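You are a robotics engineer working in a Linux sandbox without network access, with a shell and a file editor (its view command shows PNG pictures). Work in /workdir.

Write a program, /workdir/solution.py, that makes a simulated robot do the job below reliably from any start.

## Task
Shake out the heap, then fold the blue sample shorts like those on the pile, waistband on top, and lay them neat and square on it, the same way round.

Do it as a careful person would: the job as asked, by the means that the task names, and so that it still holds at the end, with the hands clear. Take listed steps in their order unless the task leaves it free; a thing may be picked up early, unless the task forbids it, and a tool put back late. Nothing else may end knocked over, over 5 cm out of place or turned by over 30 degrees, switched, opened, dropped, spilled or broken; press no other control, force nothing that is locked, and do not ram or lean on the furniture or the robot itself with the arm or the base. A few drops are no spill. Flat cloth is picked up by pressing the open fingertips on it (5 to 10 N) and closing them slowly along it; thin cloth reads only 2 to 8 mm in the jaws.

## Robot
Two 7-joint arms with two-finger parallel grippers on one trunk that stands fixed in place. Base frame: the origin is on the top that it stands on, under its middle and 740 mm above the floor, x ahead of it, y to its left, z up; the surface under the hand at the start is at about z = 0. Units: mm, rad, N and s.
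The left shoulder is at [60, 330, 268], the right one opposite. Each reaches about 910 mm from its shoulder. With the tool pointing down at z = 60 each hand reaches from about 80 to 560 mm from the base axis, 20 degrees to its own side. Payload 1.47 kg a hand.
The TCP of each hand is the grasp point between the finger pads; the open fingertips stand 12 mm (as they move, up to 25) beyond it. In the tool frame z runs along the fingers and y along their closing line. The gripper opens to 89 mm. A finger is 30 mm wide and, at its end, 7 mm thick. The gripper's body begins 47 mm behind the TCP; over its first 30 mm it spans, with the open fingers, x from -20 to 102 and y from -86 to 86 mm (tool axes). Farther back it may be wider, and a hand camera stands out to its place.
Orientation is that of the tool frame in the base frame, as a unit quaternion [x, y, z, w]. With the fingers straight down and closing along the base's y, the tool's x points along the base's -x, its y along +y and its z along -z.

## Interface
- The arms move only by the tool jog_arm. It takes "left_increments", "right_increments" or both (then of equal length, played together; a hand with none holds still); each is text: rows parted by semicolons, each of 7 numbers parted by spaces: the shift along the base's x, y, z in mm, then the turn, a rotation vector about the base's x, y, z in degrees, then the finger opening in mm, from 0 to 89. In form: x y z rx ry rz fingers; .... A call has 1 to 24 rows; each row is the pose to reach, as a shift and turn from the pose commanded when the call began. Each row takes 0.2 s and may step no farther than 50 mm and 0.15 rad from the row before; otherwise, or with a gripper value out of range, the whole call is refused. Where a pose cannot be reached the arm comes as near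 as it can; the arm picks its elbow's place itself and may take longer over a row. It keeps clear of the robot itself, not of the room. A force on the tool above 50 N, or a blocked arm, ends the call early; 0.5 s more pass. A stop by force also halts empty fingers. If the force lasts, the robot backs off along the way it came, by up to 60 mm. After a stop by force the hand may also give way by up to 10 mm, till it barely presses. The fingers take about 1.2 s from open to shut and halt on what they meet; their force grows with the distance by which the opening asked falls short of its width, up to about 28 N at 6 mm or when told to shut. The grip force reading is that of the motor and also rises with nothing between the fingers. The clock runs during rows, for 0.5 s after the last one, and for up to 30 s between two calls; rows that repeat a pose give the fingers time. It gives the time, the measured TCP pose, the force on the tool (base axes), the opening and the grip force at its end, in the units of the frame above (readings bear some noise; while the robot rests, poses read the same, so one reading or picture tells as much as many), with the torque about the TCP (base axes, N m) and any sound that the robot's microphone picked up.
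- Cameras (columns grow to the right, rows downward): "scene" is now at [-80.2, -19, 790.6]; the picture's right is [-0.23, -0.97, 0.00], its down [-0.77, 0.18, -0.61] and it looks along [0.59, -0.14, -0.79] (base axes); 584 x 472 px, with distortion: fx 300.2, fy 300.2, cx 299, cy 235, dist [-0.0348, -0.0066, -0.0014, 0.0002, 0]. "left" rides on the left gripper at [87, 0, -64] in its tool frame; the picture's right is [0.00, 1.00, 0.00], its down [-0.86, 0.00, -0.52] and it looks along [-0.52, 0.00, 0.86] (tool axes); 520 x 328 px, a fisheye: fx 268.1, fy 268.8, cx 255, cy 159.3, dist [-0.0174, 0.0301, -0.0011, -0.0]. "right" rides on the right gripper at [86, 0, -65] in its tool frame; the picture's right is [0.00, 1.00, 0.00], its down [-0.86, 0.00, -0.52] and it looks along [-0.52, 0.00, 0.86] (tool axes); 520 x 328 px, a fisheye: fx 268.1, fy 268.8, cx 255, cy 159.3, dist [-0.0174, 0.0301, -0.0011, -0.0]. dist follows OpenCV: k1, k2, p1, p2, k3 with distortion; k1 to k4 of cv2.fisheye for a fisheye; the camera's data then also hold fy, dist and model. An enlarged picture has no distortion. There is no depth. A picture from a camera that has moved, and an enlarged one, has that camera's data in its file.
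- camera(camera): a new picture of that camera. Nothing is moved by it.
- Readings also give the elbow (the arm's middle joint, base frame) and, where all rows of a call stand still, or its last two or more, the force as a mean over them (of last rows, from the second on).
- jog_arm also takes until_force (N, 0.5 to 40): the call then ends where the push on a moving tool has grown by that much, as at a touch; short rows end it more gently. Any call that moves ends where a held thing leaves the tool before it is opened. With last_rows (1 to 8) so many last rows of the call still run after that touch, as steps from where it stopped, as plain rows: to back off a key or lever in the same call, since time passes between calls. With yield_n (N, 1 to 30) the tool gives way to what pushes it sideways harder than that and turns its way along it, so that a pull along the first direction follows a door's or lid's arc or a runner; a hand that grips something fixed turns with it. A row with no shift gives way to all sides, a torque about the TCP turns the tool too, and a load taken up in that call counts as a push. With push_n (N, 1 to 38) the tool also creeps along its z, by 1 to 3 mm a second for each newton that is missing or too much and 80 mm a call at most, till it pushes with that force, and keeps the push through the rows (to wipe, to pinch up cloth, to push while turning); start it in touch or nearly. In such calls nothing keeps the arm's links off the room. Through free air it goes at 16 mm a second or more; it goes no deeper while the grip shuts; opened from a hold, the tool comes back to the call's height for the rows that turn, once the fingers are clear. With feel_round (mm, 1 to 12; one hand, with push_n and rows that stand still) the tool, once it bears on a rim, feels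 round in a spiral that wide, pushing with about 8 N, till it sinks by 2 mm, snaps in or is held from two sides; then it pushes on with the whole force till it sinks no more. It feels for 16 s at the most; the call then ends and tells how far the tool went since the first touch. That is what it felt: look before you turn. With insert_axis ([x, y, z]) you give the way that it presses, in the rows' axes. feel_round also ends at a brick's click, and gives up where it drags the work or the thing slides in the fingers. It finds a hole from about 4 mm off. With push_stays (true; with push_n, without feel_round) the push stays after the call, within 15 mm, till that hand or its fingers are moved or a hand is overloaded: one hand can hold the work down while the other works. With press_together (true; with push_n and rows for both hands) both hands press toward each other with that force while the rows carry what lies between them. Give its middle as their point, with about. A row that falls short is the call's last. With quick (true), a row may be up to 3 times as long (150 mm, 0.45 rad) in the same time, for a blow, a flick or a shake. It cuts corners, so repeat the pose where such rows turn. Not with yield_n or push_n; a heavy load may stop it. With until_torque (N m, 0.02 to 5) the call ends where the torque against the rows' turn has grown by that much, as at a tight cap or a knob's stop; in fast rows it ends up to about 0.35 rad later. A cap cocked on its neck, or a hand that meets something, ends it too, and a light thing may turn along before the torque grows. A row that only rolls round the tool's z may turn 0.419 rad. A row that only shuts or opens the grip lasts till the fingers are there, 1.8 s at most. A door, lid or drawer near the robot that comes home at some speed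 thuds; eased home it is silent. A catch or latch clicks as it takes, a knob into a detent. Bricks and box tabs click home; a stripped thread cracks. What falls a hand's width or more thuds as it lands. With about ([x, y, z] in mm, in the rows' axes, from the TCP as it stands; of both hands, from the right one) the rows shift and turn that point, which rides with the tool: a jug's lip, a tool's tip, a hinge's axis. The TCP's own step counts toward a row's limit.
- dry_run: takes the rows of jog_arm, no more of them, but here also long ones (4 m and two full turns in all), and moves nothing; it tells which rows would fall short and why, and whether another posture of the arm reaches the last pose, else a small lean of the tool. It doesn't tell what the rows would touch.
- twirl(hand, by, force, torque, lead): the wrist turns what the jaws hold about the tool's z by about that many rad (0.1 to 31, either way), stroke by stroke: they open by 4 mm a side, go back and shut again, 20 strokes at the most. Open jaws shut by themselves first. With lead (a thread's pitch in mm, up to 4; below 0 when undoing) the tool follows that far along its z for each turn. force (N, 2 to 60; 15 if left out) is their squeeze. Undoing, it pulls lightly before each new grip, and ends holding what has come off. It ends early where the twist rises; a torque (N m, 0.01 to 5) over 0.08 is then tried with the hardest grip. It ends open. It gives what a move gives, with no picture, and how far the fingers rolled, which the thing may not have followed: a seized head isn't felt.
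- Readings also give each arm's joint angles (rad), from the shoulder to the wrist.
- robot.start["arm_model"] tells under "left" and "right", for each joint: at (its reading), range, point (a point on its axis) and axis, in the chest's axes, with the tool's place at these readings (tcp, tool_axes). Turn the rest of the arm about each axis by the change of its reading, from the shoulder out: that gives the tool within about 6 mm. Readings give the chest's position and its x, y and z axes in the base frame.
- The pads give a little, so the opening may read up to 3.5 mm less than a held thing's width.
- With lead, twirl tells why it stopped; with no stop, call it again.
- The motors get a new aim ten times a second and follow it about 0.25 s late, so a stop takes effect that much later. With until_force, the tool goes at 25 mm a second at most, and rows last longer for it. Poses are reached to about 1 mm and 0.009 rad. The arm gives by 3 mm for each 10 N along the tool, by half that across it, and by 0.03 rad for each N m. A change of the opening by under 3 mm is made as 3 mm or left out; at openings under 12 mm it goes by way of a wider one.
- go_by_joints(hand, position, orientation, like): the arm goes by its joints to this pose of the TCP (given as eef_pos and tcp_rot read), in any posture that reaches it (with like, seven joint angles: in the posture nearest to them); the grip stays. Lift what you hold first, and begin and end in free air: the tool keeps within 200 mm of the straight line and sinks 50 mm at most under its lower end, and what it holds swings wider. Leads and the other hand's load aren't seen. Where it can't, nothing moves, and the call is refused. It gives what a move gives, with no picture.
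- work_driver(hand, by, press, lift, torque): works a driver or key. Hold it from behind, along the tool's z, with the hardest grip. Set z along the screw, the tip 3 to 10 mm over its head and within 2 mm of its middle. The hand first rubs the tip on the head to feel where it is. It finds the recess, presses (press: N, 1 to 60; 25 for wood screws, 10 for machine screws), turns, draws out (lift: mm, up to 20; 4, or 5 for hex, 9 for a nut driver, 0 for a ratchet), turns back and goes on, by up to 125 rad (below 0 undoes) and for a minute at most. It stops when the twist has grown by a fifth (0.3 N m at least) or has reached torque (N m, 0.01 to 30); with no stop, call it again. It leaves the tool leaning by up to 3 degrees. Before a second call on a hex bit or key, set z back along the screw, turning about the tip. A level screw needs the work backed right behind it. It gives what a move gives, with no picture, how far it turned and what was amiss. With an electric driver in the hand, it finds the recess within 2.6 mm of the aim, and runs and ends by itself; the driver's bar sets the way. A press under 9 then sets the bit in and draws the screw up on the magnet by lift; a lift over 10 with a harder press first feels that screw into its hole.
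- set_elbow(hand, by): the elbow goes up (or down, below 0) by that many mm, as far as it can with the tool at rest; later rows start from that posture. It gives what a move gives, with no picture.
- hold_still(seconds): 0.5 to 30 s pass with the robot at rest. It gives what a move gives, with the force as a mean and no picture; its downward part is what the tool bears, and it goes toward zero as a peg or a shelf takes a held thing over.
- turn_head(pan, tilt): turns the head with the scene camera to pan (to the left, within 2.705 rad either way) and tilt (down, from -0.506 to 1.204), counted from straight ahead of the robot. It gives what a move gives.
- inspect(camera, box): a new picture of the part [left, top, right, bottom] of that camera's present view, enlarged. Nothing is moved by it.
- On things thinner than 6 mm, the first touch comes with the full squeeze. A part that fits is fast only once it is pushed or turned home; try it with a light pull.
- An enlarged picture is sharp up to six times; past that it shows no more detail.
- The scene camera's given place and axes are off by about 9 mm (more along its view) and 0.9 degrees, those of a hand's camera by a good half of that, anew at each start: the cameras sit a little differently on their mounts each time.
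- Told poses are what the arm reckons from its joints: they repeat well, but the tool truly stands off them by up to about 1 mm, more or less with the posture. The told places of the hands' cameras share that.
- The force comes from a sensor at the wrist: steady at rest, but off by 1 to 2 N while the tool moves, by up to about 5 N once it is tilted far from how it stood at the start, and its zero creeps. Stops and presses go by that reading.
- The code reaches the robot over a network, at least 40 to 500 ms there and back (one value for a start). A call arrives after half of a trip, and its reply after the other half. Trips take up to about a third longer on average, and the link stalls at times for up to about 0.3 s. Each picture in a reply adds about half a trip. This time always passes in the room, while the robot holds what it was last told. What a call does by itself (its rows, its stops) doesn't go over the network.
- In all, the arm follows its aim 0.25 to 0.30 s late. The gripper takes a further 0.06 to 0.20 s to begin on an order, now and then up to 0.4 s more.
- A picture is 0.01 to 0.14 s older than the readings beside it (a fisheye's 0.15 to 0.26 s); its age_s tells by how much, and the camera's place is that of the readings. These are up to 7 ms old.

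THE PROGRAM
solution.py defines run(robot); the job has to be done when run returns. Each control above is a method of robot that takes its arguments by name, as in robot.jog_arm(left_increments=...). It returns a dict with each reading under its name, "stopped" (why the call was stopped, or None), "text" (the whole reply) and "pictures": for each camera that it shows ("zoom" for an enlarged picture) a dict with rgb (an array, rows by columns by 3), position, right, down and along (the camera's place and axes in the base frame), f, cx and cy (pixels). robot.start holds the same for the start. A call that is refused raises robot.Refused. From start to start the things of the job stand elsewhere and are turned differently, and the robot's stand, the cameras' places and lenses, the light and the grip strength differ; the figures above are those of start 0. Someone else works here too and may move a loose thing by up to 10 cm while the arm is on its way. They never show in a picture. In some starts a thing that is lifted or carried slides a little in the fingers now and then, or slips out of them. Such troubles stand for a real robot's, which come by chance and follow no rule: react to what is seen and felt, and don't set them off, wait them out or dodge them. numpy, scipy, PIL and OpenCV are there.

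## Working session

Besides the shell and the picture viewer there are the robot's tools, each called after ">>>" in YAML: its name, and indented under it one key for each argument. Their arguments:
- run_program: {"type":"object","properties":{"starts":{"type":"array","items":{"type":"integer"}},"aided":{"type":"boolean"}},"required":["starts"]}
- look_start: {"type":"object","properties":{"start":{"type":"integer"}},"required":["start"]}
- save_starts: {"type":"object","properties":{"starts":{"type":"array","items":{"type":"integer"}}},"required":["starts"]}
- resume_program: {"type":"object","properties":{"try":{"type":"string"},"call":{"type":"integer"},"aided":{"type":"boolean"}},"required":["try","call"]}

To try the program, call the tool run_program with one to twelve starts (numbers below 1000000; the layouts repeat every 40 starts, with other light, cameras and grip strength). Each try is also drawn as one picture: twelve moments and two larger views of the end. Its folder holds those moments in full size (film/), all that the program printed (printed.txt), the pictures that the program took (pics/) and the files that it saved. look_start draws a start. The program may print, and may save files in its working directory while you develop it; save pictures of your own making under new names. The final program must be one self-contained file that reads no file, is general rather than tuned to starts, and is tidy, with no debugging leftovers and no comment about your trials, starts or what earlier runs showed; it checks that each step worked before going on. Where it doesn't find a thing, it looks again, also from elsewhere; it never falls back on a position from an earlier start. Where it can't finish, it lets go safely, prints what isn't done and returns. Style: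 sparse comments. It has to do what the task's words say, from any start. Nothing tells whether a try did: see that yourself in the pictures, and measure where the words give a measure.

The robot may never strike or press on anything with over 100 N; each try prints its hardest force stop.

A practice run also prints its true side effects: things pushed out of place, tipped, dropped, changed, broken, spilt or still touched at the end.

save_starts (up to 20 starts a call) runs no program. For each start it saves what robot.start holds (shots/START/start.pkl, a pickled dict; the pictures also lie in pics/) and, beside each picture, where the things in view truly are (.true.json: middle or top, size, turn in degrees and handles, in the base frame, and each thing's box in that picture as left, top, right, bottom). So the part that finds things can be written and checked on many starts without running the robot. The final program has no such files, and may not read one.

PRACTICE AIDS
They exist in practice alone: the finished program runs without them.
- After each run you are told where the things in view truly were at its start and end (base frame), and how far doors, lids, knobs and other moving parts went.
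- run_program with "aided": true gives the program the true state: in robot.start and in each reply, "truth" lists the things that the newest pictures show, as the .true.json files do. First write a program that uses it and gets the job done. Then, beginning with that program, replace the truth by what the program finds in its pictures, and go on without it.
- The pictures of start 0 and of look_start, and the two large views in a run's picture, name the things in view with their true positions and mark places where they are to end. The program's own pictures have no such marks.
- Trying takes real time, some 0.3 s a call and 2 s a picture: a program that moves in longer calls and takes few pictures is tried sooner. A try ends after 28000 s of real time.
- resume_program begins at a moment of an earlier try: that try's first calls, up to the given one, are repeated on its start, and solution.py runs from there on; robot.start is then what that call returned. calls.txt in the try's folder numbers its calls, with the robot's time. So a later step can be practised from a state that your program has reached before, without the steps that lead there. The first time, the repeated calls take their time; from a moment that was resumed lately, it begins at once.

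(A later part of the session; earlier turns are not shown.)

```bash
cd /workdir && ls && wc -l src/*.py && cat tmp/sum.sh && tmp/sum.sh 032
```

```text
__pycache__
build.sh
pics
runs
shots
solution.py
src
start0
tmp
   73 src/a_geom.py
  375 src/b_vision.py
  281 src/c_motion.py
  122 src/d_room.py
  153 src/dev.py
  406 src/e_job.py
 1410 total
#!/bin/bash
# one-line story of each try of a batch
cd /workdir
for d in $(ls -d runs/$1_start* | sort -t t -k3 -n); do echo "== $d"; grep -E "^(STEP|RETRY|take|HANG|length|lay side|widths|hems|half mis|end box|end true|packet|twists)" $d/log.txt | sed -E 's/STEP open_out after call ([0-9]+) t ([0-9]+)\.[0-9]/o\1/; s/STEP ([a-z]+) after call ([0-9]+) t ([0-9]+)\.[0-9]/\U\1\E@\2 t\3/; s/take share //; s/ cost -?[0-9]+ len / L/; s/ \[0 0\]//; s/ +/ /g; s/\.\]/]/g; s/\. / /g; s/\[ /[/g' | tr '\n' ';' | sed 's/;/; /g'; echo; done
== runs/032_start0
o15; take one 0.29 left; HANG W- 367 494 235 24; lay side 1 L 485 [[10, 0], [435, 0]]; o32; length 490; take two 0.56 443; HANG -W 480 325 78 172 15; lay side 1 L 375 [[335, -96], [10, 200]]; o53; length 432; take two 0.62 407; HANG HH 480 22 44 333 320; lay side 1 L 330 [[310, 162], [310, -87]]; o74; take waist 0.75 208 side -1; twists [60, 120]; HANG WW 227 350 398 32 30; lay side -1 L 375 [[-10, 0], [345, 0]]; HALVE@95 t187; hems [362 366] [48 -18]; hems [362 362] [-15 -15]; twists [118, 134]; widths waist 4.3 legs 3.9; STACK@122 t232; half misfit 7.4 astray 30 fold 222 width 1 224 slant 2.3; twists [100, 159]; RETRY the hands did not get where they should; lay side 1 L 520 [[10, 0], [450, 0]]; o141; 
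== runs/032_start2
o15; take one 0.27 right; HANG -- 471 199 43 330; lay side 1 L 560 [[10, 0], [450, 0]]; o32; length 428; take one 0.42 right; HANG -H 23 581 570 404; lay side 1 L 560 [[10, 0], [450, 0]]; o51; take waist 0.50 239 side -1; twists [120, 60]; HANG WW 257 395 382 29 27; lay side -1 L 375 [[-10, 0], [345, 0]]; HALVE@70 t135; hems [310 295] [54 -5]; RETRY the shorts do not lie flat; o78; length 474; take two 0.76 320; HANG HH 480 19 25 347 347; lay side 1 L 345 [[310, 116], [310, -133]]; o101; take waist 0.84 258 side -1; twists [68, 120]; HANG WW 264 387 371 18 15; lay side -1 L 375 [[-10, 0], [345, 0]]; HALVE@122 t233; hems [304 294] [61 -46]; RETRY the shorts do not lie flat; o130; length 429; take two 0.73 356; HANG HH 480 25 26 284 319; lay side 1 L 330 [[310, 121], [310, -128]]; o153; 
== runs/032_start3
o15; take one 0.26 left; HANG W- 366 490 216 29; lay side 1 L 560 [[10, 0], [450, 0]]; o32; length 486; take two 0.46 464; HANG HW 479 360 34 210 15; lay side 1 L 330 [[290, -83], [10, 200]]; o53; length 525; take two 0.61 490; HANG HH 482 19 10 354 348; lay side 1 L 430 [[390, -110], [10, 200]]; o72; length 397; take two 0.71 386; HANG HW 476 363 6 149 56; lay side 1 L 380 [[340, -78], [10, 200]]; o95; length 429; take two 0.57 429; HANG HH 481 19 16 330 367; lay side 1 L 430 [[310, 95], [310, -154]]; o116; 
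== runs/032_start5
o15; take one 0.29 right; HANG -W 263 413 230 47; lay side 1 L 480 [[10, 0], [430, 0]]; o32; length 403; take one 0.47 right; HANG -H 521 28 356 498; lay side 1 L 560 [[10, 0], [450, 0]]; o50; take waist 0.58 250 side 1; twists [120, 60]; HANG WW 276 364 313 27 34; lay side 1 L 375 [[-10, 0], [345, 0]]; HALVE@69 t123; hems [358 372] [29 -23]; RETRY a corner is not where it should be; o82; length 413; take two 0.85 307; HANG HH 468 12 7 359 356; lay side 1 L 430 [[310, 120], [310, -129]]; o103; take waist 0.73 246 side -1; twists [60, 120]; HANG WW 247 390 386 23 9; lay side -1 L 375 [[-10, 0], [345, 0]]; HALVE@125 t231; hems [358 350] [35 -57]; hems [359 347] [37 -50]; hems [357 344] [33 -52]; hems [356 353] [41 -49]; RETRY the legs do not stay together; o160; 
== runs/032_start9
o15; take one 0.29 left; HANG -- 212 314 286 218; lay side 1 L 330 [[10, 0], [280, 0]]; o32; length 283; take one 0.32 left; HANG W- 497 21 23 183; lay side 1 L 480 [[10, 0], [430, 0]]; o49; take waist 0.53 234 side 1; twists [60, 120]; HANG WH 257 388 19 28 14; lay side 1 L 375 [[-10, 0], [345, 0]]; HALVE@68 t137; RETRY one leg lies over the other; o76; length 492; take two 0.71 368; HANG H- 451 36 162 312 292; lay side -1 L 340 [[310, 38], [310, -211]]; o99; length 356; take one 0.65 left; HANG W- 365 522 285 18; lay side 1 L 455 [[10, 0], [405, 0]]; o117; length 404; take two 0.46 398; HANG -W 417 305 167 242 11; lay side 1 L 330 [[290, -31], [10, 200]]; o137; 
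== runs/032_start12
o15; take one 0.29 left; HANG -- 208 304 276 220; lay side 1 L 315 [[10, 0], [265, 0]]; o32; length 286; take one 0.32 left; HANG W- 474 393 36 146; lay side 1 L 560 [[10, 0], [450, 0]]; o49; length 440; take two 0.37 409; HANG HW 481 22 359 31 120; lay side 1 L 420 [[380, -127], [10, 200]]; o69; length 393; take two 0.56 366; HANG H- 478 6 78 306 309; lay side 1 L 400 [[310, 47], [310, -202]]; o91; length 360; take one 0.53 left; HANG -- 430 356 103 205; lay side 1 L 510 [[10, 0], [450, 0]]; o109; length 404; take two 0.53 380; HANG H- 426 26 330 82 172; lay side 1 L 420 [[380, -140], [10, 200]]; o129; 
== runs/032_start14
o15; take one 0.29 left; HANG -- 222 303 283 234; lay side 1 L 350 [[10, 0], [300, 0]]; o33; length 278; take one 0.29 left; HANG W- 501 43 24 214; lay side 1 L 560 [[10, 0], [450, 0]]; o50; length 474; take two 0.51 481; HANG HW 481 28 35 15 199; lay side 1 L 330 [[290, -90], [10, 200]]; o70; length 455; take two 0.40 431; HANG H- 480 16 150 302 280; lay side 1 L 430 [[390, -175], [10, 200]]; o90; take waist 0.59 218 side -1; twists [60, 120]; HANG W- 301 386 166 153 29; lay side -1 L 375 [[-10, 0], [345, 0]]; HALVE@111 t212; RETRY one leg lies over the other; o117; length 422; take two 0.74 293; HANG H- 438 9 158 312 294; lay side 1 L 430 [[390, -172], [10, 200]]; o138; 
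== runs/032_start22
o15; take one 0.29 left; HANG -- 250 266 248 250; lay side 1 L 320 [[10, 0], [270, 0]]; o32; length 249; take one 0.32 right; HANG -- 505 60 249 442; lay side 1 L 560 [[10, 0], [450, 0]]; o50; length 439; take two 0.48 413; HANG -H 480 23 108 309 332; lay side 1 L 380 [[310, 139], [310, -110]]; o70; take waist 0.66 252 side -1; twists [120, 69]; HANG WW 256 395 381 26 20; lay side -1 L 375 [[-10, 0], [345, 0]]; HALVE@91 t178; hems [340 358] [43 -11]; hems [359 359] [-7 -7]; twists [147, 111]; widths waist 4.3 legs 4.1; RETRY the hands did not get where they should; lay side 1 L 520 [[10, 0], [450, 0]]; o125; length 421; take one 0.43 left; RETRY the hands did not get where they should; lay side 1 L 520 [[10, 0], [450, 0]]; o144; 
== runs/032_start29
o15; take one 0.29 left; HANG W- 364 492 225 25; lay side 1 L 505 [[10, 0], [450, 0]]; o33; length 442; take two 0.48 409; HANG -W 446 318 98 148 17; lay side 1 L 370 [[330, -80], [10, 200]]; o54; length 440; take two 0.67 422; HANG -H 480 17 94 285 335; lay side 1 L 430 [[310, 16], [310, -233]]; o76; length 342; take one 0.57 left; HANG -- 398 466 212 89; lay side 1 L 550 [[10, 0], [450, 0]]; o95; length 382; take two 0.50 377; HANG -- 421 350 65 149 78; lay side 1 L 430 [[390, -171], [10, 200]]; o116; length 358; take one 0.50 left; HANG -- 86 477 433 261; lay side 1 L 540 [[10, 0], [450, 0]]; o134; length 431; take two 0.49 417; HANG -H 480 37 317 55 205; lay side 1 L 385 [[345, 33], [10, -200]]; o154; length 352; take one 0.51 left; HANG -- 440 146 359 427; lay side 1 L 480 [[10, 0], [430, 0]]; o172; 
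== runs/032_start33
o15; take one 0.28 left; HANG W- 450 233 32 306; lay side 1 L 455 [[10, 0], [405, 0]]; o32; length 426; take one 0.40 right; HANG -H 33 476 455 291; lay side 1 L 560 [[10, 0], [450, 0]]; o50; length 430; take two 0.45 400; HANG HH 479 21 14 288 84; lay side 1 L 370 [[330, -110], [10, 200]]; o70; length 362; take one 0.40 left; HANG -- 467 232 97 341; lay side 1 L 560 [[10, 0], [450, 0]]; o90; length 452; take two 0.35 422; HANG H- 475 13 217 93 247; lay side 1 L 330 [[310, -11], [310, -261]]; o110; length 275; take one 0.45 left; HANG W- 356 504 266 40; lay side 1 L 545 [[10, 0], [450, 0]]; o128; length 450; take two 0.44 413; HANG -W 462 327 40 147 40; lay side 1 L 370 [[330, -82], [10, 200]]; o149; length 442; take two 0.59 419; HANG -H 480 14 56 291 344; lay side 1 L 430 [[390, -93], [10, 200]]; o171; 
== runs/032_start35
o15; take one 0.29 left; HANG -- 249 256 260 250; lay side 1 L 365 [[10, 0], [315, 0]]; o32; length 201; take one 0.28 left; HANG -- 65 482 407 209; lay side 1 L 405 [[10, 0], [355, 0]]; o50; length 391; take two 0.41 358; HANG -- 372 65 374 43 102; lay side 1 L 330 [[310, 136], [310, -113]]; o70; length 442; take two 0.70 417; HANG HH 480 36 14 331 195; lay side 1 L 345 [[305, -5], [10, 200]]; o94; take waist 0.60 252 side -1; twists [120, 60]; HANG WW 261 349 393 20 26; lay side -1 L 375 [[-10, 0], [345, 0]]; HALVE@113 t207; hems [329 353] [44 -41]; hems [351 356] [29 -13]; hems [366 366] [-8 -8]; twists [149, 109]; widths waist 4.8 legs 3.6; RETRY the hands did not get where they should; lay side 1 L 520 [[10, 0], [450, 0]]; o151; 
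== runs/032_start36
o15; take one 0.27 right; HANG -- 449 205 39 321; lay side 1 L 415 [[10, 0], [365, 0]]; o32; length 449; take two 0.42 409; HANG W- 450 95 172 47 183; lay side 1 L 330 [[290, -22], [10, 200]]; o52; length 305; take one 0.50 left; HANG -- 453 156 379 421; lay side 1 L 515 [[10, 0], [450, 0]]; o71; length 405; take two 0.31 357; HANG -- 368 83 146 48 160; lay side 1 L 330 [[310, 229], [310, -20]]; o91; length 348; take one 0.40 left; HANG H- 575 8 371 540; lay side 1 L 560 [[10, 0], [450, 0]]; o109; length 503; take two 0.45 481; HANG HH 481 28 22 306 308; lay side 1 L 365 [[325, 115], [10, -200]]; o130; take waist 0.75 177 side -1; twists [60, 120]; HANG W- 181 419 388 25 36; lay side -1 L 375 [[-10, 0], [345, 0]]; HALVE@151 t294; RETRY one leg lies over the other; o159; 
```

```bash
cd /workdir && cat src/e_job.py
```

```text
# ---------------------------------------------------------------- the job

INSET = 16          # how far inside an edge the fingers close
FOLD = 222          # from the waistband to the crosswise fold
MAX_STEPS = 40
PACKET = np.array([259., 230.])
HEM_SPAN = 480
STRIP = np.array([(0, -40), (250, -100), (520, -80), (520, 80), (250, 100), (0, 40)], float)
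WAY_DOWN = ((100, 265, 40), (55, 170, 35), (-66, 78, 25), (-101, 72, 22))   # y on the pile, height, lean


class Job:
    """Each step looks at the lying shorts, does one thing and returns the next step with the frame it left them in."""

    def __init__(self, robot):
        self.robot, self.arms = robot, Arms(robot)
        self.pile = None
        self.holds, self.missed, self.released = [], [], []

    def get_ready(self):
        arms = self.arms
        arms.unwind('left', (450, 300, 300))
        start, rotation = arms.position('right'), arms.rotation('right')
        clear = np.array([600., -400., 330.])
        arms.jog({'right': [(start + (clear - start) * t, rotation, OPEN) for t in (1 / 3, 2 / 3, 1, 1)]}, quick=True)
        arms.unwind('right', clear)
        self.eye = Eye(self.robot)
        for spots in (((560, 20, 190), (560, -330, 190)), ((430, 250, 170), (430, -150, 220)), PARKED.values()):
            arms.move({h: [(p, bearing(h, p), 0, OPEN)] for h, p in zip(HANDS, spots)}, step=120, hold=2)
            for hand in HANDS:
                self.eye.sight_fingers(arms.position(hand), arms.rotation(hand), arms.width(hand))
        self.eye.calibrate()
        log('fix', np.degrees(self.eye.fix[:3]) * 10, self.eye.fix[3:], len(self.eye.sightings))  # DEV

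    def search(self, look, thing):
        """What a look finds; failing that, it looks again with the head turned."""
        found = look()
        for gaze in (*GAZES[1:], GAZES[0]):
            if found:
                break
            self.eye.turn(*gaze)
            found = look()
        if not found:
            raise Stuck(f'{thing} could not be found')
        return found

    def survey(self):
        """Finds the table and the pile, or sees that the pile still lies where it did."""
        cam = self.eye.whole()
        blue, green, red = colours(cam, self.eye.tint)
        bare = largest(from_above(cam, green | blue, 0))
        table = self.arms.table = self.arms.table or Table(bare)
        pile = from_above(cam, red, 34) & (table.local(MAP_XY) > 0).all(-1)
        pile = cv2.morphologyEx(pile.astype(np.uint8), cv2.MORPH_OPEN, disc(4)) > 0
        if self.pile:
            moved = (pile & (self.room.pile < -18)) | (from_above(cam, green, 34) & (self.room.pile > 18))
            if moved.sum() * CELL ** 2 < 1200:
                return self.pile
            frames = [Frame(self.pile.point(x, y), self.pile.yaw + turn)
                      for x, y in np.mgrid[-120:121:15, -120:121:15].reshape(2, -1).T for turn in range(-32, 33, 8)]
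        elif pile.any():
            frames = frames_over(largest(pile), FOLDED, range(0, 360, 4))
        else:
            return None
        frame, misfit = fit_outline(pile, FOLDED, frames, hidden=from_above(cam, blue, 34))
        log('table', table.origin, table.yaw, table.wall, 'pile', frame.origin, frame.yaw, misfit)  # DEV
        if misfit > 8:
            return self.pile
        self.pile, self.room = frame, Room(self.arms, bare, frame)
        self.cam0 = cam; save_job(self)  # DEV
        return frame

    def lying(self):
        surface = np.dstack([MAP_XY, self.room.ground + 7])
        return self.search(lambda: self.eye.shape(surface, self.room.view), 'the shorts')

    def hanging(self):
        """Points of the hanging cloth: their depth under the hands and their offset to the left."""
        hands = self.arms.shut()
        top = np.mean([self.arms.position(h) for h in hands], 0)
        left = self.arms.middle().y if len(hands) == 2 else way(heading(top - self.eye.told['position']) + 90)
        grid = np.stack(np.mgrid[40:600:5, -280:281:5], -1)
        surface = top + grid @ np.array([-UP, left])
        cam = self.eye.close_up(surface[::8, ::8].reshape(-1, 3))
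        points = grid[largest(sample(cam, colours(cam, self.eye.tint)[0], surface) > 0.5)]
        if len(points) < 300:
            raise Retry('the shorts do not hang in view')
        return points

    def pinch(self, spots):
        """Pinches at {hand: (point, face)}, and remembers where the fingers came up empty."""
        try:
            self.arms.pinch({h: (self.room.on_ground(p), face, 44) for h, (p, face) in spots.items()})
        except Missed:
            self.missed += [p for h, (p, _) in spots.items() if not self.arms.holds(h)]
            raise
        self.missed = []

    def misses_near(self, points):
        return sum((np.linalg.norm(points - p, axis=1) < 70 for p in self.missed), np.zeros(len(points)))

    def pinch_spots(self, shape, bulk):
        """For each place on the outline: where to pinch it, and a surcharge. A thick heap seems larger than it is."""
        far = np.maximum(0, -(shape.inward * unit(shape.edge - self.eye.told['position'][:2])).sum(1))
        misses = self.misses_near(shape.edge)
        spots = shape.edge + (INSET + 6 * far + bulk * (8 + 22 * far) + 12 * misses)[:, None] * shape.inward
        spots, deeper = self.room.off_edges(spots, shape.inward)
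        return spots, 25 * misses + 0.7 * deeper

    def shake_out(self, widest):
        """Lifts the cloth over the table with both hands, draws it taut, shakes it and eases it to that span."""
        arms = self.arms
        needs = dict(under=[(0, 0)], holds=[level(45, widest + 60, 520), level(-45, widest + 60, 440)])
        _, place = self.room.arrange([(None, yaw, (yaw / 15) ** 2, needs) for yaw in range(-40, 41, 10)])
        arms.lift(160, step=80)
        arms.across(place, [level(0, min(arms.span(), widest), 520)], step=80, hold=1)
        arms.stretch(widest + 80)
        arms.shake(ease=max(0, arms.span() - widest))
        snap_hang(self)  # DEV

    def lay(self, cloth, length, pair, sides=None, face=0, step=112):
        """Draws the hanging cloth onto the table; returns a frame with its x toward the trailing edge.

        The quick start leaves the lowest edge behind, so that it does not tuck under."""
        arms, hands = self.arms, self.arms.shut()
        options = []
        for (side, extra), (scale, haste) in product((sides or {1: 0}).items(), ((1, 0), (0.85, 30))):
            start = scale * min(length + 85, 540)
            way_down = ((start, length + 40), (start - 95, length + 5), (60, 95), (0, LOW))
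            if len(hands) == 2:
                stations = [level(side * x, min(arms.span(), 400 + x), z) for x, z in way_down]
                yaws = {yaw: (yaw / 15) ** 2 for yaw in range(-60, 61, 6)}
            else:
                stations = [{hands[0]: (x, 0, z)} for x, z in way_down]
                yaws = dict.fromkeys(range(-180, 180, 10), 0)
            needs = dict(cloth=cloth * [side, 1], pair=np.array(pair) * [side, 1], holds=stations)
            options += [((side, stations), yaw, extra + haste + cost, needs) for yaw, cost in yaws.items()]
        (side, (start, first, *way_down)), place = self.room.arrange(options)
        log('lay side', side, 'L', round(length), np.array(pair).astype(int).tolist())  # DEV
        move = arms.across if len(hands) == 2 else partial(arms.lead, face=place.yaw + face)
        above = {h: at(p, max(p[2], min(470, arms.position(h)[2]))) for h, p in start.items()}
        move(place, [above], step=70)
        move(place, [start], hold=4)
        move(place, [first, self.room.raised(place, way_down[0])], step=step)
        move(place, [self.room.raised(place, way_down[1])], step=30)
        self.released = [arms.position(h) for h in hands]
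        arms.let_go(hands)
        return Frame(place.origin, place.yaw + 90 - 90 * side)

    def lay_strip(self, length, face=0):
        reach = min(length, 500) - 35
        return self.lay(scatter(STRIP) * [reach / 500, 1], length, [(10, 0), (reach - 15, 0)], face=face)

    def hang_by_one(self, shape, wish, bulk):
        """Lets the cloth hang from one point, so that it untangles, and lays it in a strip."""
        arms = self.arms
        spots, cost = self.pinch_spots(shape, bulk)
        cost = np.array([cost + wish + self.room.lone_cost(hand, spots) for hand in HANDS])
        which, i = np.unravel_index(np.argmin(cost), cost.shape)
        hand, inward = HANDS[which], heading(shape.inward[i])
        log('take one %.2f' % shape.share, hand)  # DEV
        snap_shape(shape, 'lie', [spots[i]])  # DEV
        face = easy_face(hand, spots[i], inward)
        needs = dict(under=[(0, 0)], holds=[{hand: (0, 0, z)} for z in (600, 500)])
        _, place = self.room.arrange([(None, 0, 0, needs)], near=(520, -100))
        self.pinch({hand: (spots[i], face)})
        self.holds.append('one')
        arms.lift(200, step=80)
        arms.lead(place, [{hand: (0, 0, 600)}], face, step=80, hold=1)
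        arms.shake()
        snap_hang(self)  # DEV
        return self.open_out, self.lay_strip(np.clip(self.hanging()[:, 0].max(), 250, 560), face - inward)

    def hang_by_two(self, shape, wishes):
        """Lets the cloth hang from two corners and lays it so that the next two come to lie within reach."""
        spots, cost = self.pinch_spots(shape, 0.2)
        some = np.arange(0, len(spots), 3)
        left, right = (some[k].ravel() for k in np.indices((len(some),) * 2))
        cost = (np.minimum(wishes[0][left] + wishes[1][right], wishes[1][left] + wishes[0][right])
                + cost[left] + cost[right] + self.room.pair_cost(spots[left], spots[right]))
        pair = left[np.argmin(cost)], right[np.argmin(cost)]
        log('take two %.2f' % shape.share, round(gap(*spots[list(pair)])))  # DEV
        snap_shape(shape, 'lie', spots[list(pair)])  # DEV
        self.pinch({h: (spots[i], easy_face(h, spots[i], heading(shape.inward[i]))) for h, i in zip(HANDS, pair)})
        self.holds.append('two')
        self.shake_out(HEM_SPAN)
        points = self.hanging()
        depth, y = points.T
        length, low = np.clip(depth.max(), 330, 430), y[depth > depth.max() - 90]
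        if np.ptp(low) > 200:
            pair = [(310, low.mean() + 125), (310, low.mean() - 125)]
        else:
            pair = [(length - 40, low.mean()), (10, -np.sign(low.mean()) * min(200, self.arms.span() / 2))]
        cloth = points[::len(points) // 60] * [min(1, 370 / depth.max()), 1]
        return self.open_out, self.lay(cloth, length, pair, {1: 0, -1: 0})

    def waist_hold(self, shape):
        """Where left and right pinch the ends of the waistband and to which side the legs lie, or None."""
        ends = shape.waistband()
        repeats = len(list(takewhile('waist'.__eq__, self.holds[::-1])))
        if ends is None or shape.share < (0.5, 0.75, 0.85, np.inf)[repeats] or self.misses_near(ends).max() > 1:
            return None
        along = unit(ends[1] - ends[0])
        down, inward = along @ [[0, 1], [-1, 0]], np.array([along, -along])
        spots = ends + 18 * inward + 24 * down + 10 * self.misses_near(ends)[:, None] * (inward + down)
        spots, _ = self.room.off_edges(spots, inward)
        cost, side = min((self.room.pair_cost(*spots[::side]), side) for side in (1, -1))
        log('waist cost', round(cost), round(gap(*ends)), round(gap(*spots)))  # DEV
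        return (spots[::side], side) if cost < 200 and gap(*spots) > 175 else None

    def spread(self, shape, spots, side):
        """Takes both ends of the waistband and draws the shorts out flat, the same side up."""
        log('take waist %.2f' % shape.share, round(gap(*spots)), 'side', side)  # DEV
        snap_shape(shape, 'lie', spots)  # DEV
        hold = {h: at(p, 0) for h, p in zip(HANDS, spots)}
        faces = line_faces([hold, {h: np.array(p) for h, p in level(400, 260, 0).items()}])
        self.pinch({h: (p, faces[h]) for h, p in zip(HANDS, spots)})
        self.holds.append('waist')
        self.shake_out(300)
        return self.halve, self.lay(scatter(WHOLE) - [25, 0], 375, [(-10, 0), (345, 0)], {side: 0, -side: 150}, step=28)

    def open_out(self, shape, frame):
        """Works from corner to corner: what hung lowest is a corner, and hung by both hems the waistband is free."""
        hold = self.waist_hold(shape)
        if hold:
            return self.spread(shape, *hold)
        dull = 250 * np.maximum(0, shape.fill - 0.29)
        if frame is None:
            self.holds = []
            return self.hang_by_one(shape, dull, np.clip((0.55 - shape.share) / 0.25, 0, 1))
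        x, y = frame.local(shape.edge).T
        low = dull + 70 * maximum_filter1d(shape.band, 31, mode='wrap') - x
        lowest = shape.edge[np.argmin(low)]
        kept = max(self.released, key=lambda p: gap(p, lowest))
        log('length', round(gap(kept, lowest)))  # DEV
        untangled = self.holds[::-1].index('one') if 'one' in self.holds else len(self.holds)
        if untangled > 4 or gap(kept, lowest) < (440 if self.holds == ['one'] else 370):
            return self.hang_by_one(shape, low, 0.2)
        if self.holds[-1] == 'waist':
            return self.hang_by_two(shape, (low - y, low + y))
        return self.hang_by_two(shape, (low, dull + 0.7 * np.linalg.norm(shape.edge - kept[:2], axis=1)))

    def close_legs(self, frame, hems):
        """Slides the inner hem corner of one leg up to that of the other; returns the y of their joint."""
        corners = frame.local(hems)
        mover = np.argmax(np.linalg.norm(corners - [corners[:, 0].max(), 0], axis=1))
        side = (1, -1)[mover]
        x, y = corners[1 - mover]
        joint = y if abs(y) < 35 else 0
        spot = frame.world(corners[mover] + [-25, side * 25])
        hand = min(HANDS, key=lambda h: self.room.pinch_cost(h, spot[:2]))
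        shift = frame.point(max(x, corners[mover, 0]), joint + side * 8) - at(hems[mover], 0)
        self.arms.slide(hand, self.room.on_ground(spot), easy_face(hand, spot, frame.yaw), shift)
        return joint + side * 4

    def middle_line(self, shape, frame):
        """The frame of the open shorts, on the centre seam, and the inner corners of their hems."""
        left, right = (shape.corner(frame.point(-15, y), 55) for y in (145, -145))
        frame = Frame((left + right) / 2, heading(left - right) - 90)
        frame = shape.stitches.centre_seam(frame) or frame
        return Frame(frame.point(shape.crossing(frame, 0), 0), frame.yaw)

    def halve(self, shape, frame):
        """Lifts the open shorts by their middle line, so that the halves hang together, and lays them down."""
        joint = None
        for slides in range(4):
            frame = self.middle_line(shape, frame)
            hems = shape.inner_hems(frame, joint)
            x, y = frame.local(hems).T
            snap_shape(shape, 'open', hems, lines=[frame.world(WHOLE)])  # DEV
            log('hems', x, y)  # DEV
            if shape.share < 0.72 or x.min() < 300 or x.max() < 330 or np.abs(y).max() > 130:
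                raise Retry('the shorts do not lie flat')
            if 'halve' in _STOP: return None, None  # DEV
            if gap(*hems) < 26:
                break
            if slides == 3:
                raise Retry('the legs do not stay together')
            joint = self.close_legs(frame, hems)
            shape = self.lying()
        top = frame.local(shape.waist)
        top = top[(np.abs(top) < [45, 30]).all(1), 0]
        waist = frame.point(INSET + max(0, np.median(top) if len(top) > 9 else 0), 0)
        return self.stack, self.hang_halves(waist, frame.point(x.min() - 26, y.mean()))

    def hang_halves(self, waist, legs):
        arms, hold = self.arms, Frame((20, 10), 8)

        def stations(hands, span):
            return [{h: hold.point(x, y, z) for h, x in zip(hands, (0, span))}
                    for y, z in ((280, 260), (45, LOW + 5), (0, LOW))]

        options = []
        for hands, side in ((HANDS, -1), (HANDS[::-1], 1)):
            pinch = self.room.pair_cost(*(waist[:2], legs[:2])[::-side])
            needs = dict(cloth=scatter(HALF), grips=[(FOLD, 195), (FOLD, 22)], holds=stations(hands, 335))
            options += [(hands, side * yaw, pinch, needs) for yaw in range(0, 121, 10)]
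        hands, frame = self.room.arrange(options)
        spots = {h: self.room.on_ground(p) for h, p in zip(hands, (waist, legs))}
        faces = line_faces([spots] + [{h: frame.point(*s[h]) for h in HANDS} for s in stations(hands, 335)])
        arms.pinch({h: (spots[h], faces[h], opening) for h, opening in zip(hands, (44, 65))})
        log('widths waist %.1f legs %.1f' % tuple(arms.width(h) for h in hands))  # DEV
        arms.lift(200)
        start = stations(hands, arms.span())[0]
        arms.across(frame, [{h: at(p, 380) for h, p in start.items()}])
        arms.stretch(380)
        arms.shake()
        start, *way_down = stations(hands, arms.span())
        arms.across(frame, [start], hold=5)
        arms.across(frame, [self.room.raised(frame, s) for s in way_down], step=25)
        arms.let_go(HANDS)
        return frame

    def stack(self, shape, frame):
        """Lifts the halved shorts by the crosswise fold and draws them onto the pile, waistband on top."""
        arms, pile = self.arms, self.pile
        frame, misfit = fit_outline(shape.mask, HALF, frames_over(shape.mask, HALF, frame.yaw + np.arange(-30, 31, 5)))
        astray = -lookup(depth_map(polygon_mask(frame.world(HALF))), shape.edge).min()
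        fold = FOLD + np.median([shape.crossing(frame, y) for y in range(20, 121, 20)])
        x, y = frame.local(shape.cells).T
        inner, outer = np.percentile(y[np.abs(x - fold) < 15], [0.5, 99.5])
        # A slightly slanted fold swings legs that lie too narrow outward.
        slant = np.clip((254 - np.percentile(y, 99.9)) / 3.3, 0, 5)
        spots = {'left': self.room.on_ground(frame.point(fold + slant, outer - 26)),
                 'right': self.room.on_ground(frame.point(fold - slant, inner + 20))}
        log('half misfit %.1f astray %d fold %d width %d %d slant %.1f' % (misfit, astray, fold, inner, outer, slant))  # DEV
        snap_half(self, frame, shape=shape)  # DEV
        if misfit > 10 or astray > 35:
            raise Retry('the halves do not lie on each other')
        span = gap(*spots.values())

        def station(y, z):
            return {'left': (span - 104, y - slant, z), 'right': (-104, y + slant, z)}

        stations = [station(y, z) for y, z, _ in WAY_DOWN]
        leans = [lean * pile.y for *_, lean in WAY_DOWN]
        faces = line_faces([spots] + [{h: pile.point(*s[h]) for h in HANDS} for s in stations])
        arms.pinch({h: (spots[h], faces[h], 58) for h in HANDS})
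        arms.lift(320, step=40)
        pile = self.survey()
        arms.across(pile, [station(-60, 340)], step=40, hold=3)
        arms.across(pile, [station(WAY_DOWN[0][0], 310), stations[0]], leans[:1] * 2, step=30, hold=5)
        arms.across(pile, stations[1:], leans[1:], step=20)
        arms.let_go(HANDS)
        return self.inspect, pile

    def packet(self):
        surface = np.dstack([MAP_XY, np.full(MAP_XY.shape[:2], PILE_TOP + 15)])
        return self.eye.shape(surface, self.room.pile > -90, thickness=18)

    def inspect(self, shape, _):
        shape = self.packet()
        snap_packet(self, shape)  # DEV
        xy = self.pile.local(shape.cells)
        low, high = xy.min(0), xy.max(0)
        off = np.abs([low + PACKET / 2, high - PACKET / 2, high - low - PACKET]).max()
        frame, misfit = fit_outline(shape.mask, FOLDED, [self.pile])
        astray = -lookup(depth_map(polygon_mask(frame.world(FOLDED))), shape.edge).min()
        log('packet off %d misfit %.1f astray %d turn %.1f' % (off, misfit, astray, frame.yaw - self.pile.yaw))  # DEV
        return None, None

    def put_down(self):
        """Gets whatever still hangs from a hand safely onto the table, and clears the hands."""
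        arms = self.arms
        holding = [h for h in HANDS if arms.holds(h)]
        if all(arms.position(h)[2] < 110 and lookup(self.room.top, arms.position(h)) > 0 for h in holding):
            return arms.let_go(HANDS)
        hand = max(holding, key=arms.width)
        arms.let_go([OTHER[hand]])
        self.holds = ['one']
        arms.lift(max(300, arms.position(hand)[2]))
        return self.lay_strip(520)

    def work(self):
        self.get_ready()
        step, frame, misses = self.open_out, None, 0
        for _ in range(MAX_STEPS):
            self.search(self.survey, 'the pile')
            log('STEP', step.__name__, 'after call', _CALLS[0], 't', self.arms.last['clock'])  # DEV
            if self.arms.last['clock'] > _LIMIT[0] and step == self.open_out: return  # DEV
            try:
                step, frame = step(self.lying(), frame)
                misses = 0
            except (Retry, self.robot.Refused) as trouble:
                print(f'Trying again: {trouble}.')
                log('RETRY', trouble)  # DEV
                strip = self.put_down()
                misses += 1
                if not isinstance(trouble, Missed) or misses > 2:
                    step, frame = self.open_out, strip or (frame if step == self.halve else None)
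            if step is None:
                return
        raise Stuck('the shorts did not come to lie neatly')


def run(robot):
    robot = Counted(robot)  # DEV
    job = Job(robot)
    try:
        job.work()
    except (Stuck, Retry, robot.Refused) as trouble:
        print(f'Not done: the shorts are not folded on the pile, as {trouble}.')
    else:
        print('The shorts lie folded on the pile.')
```

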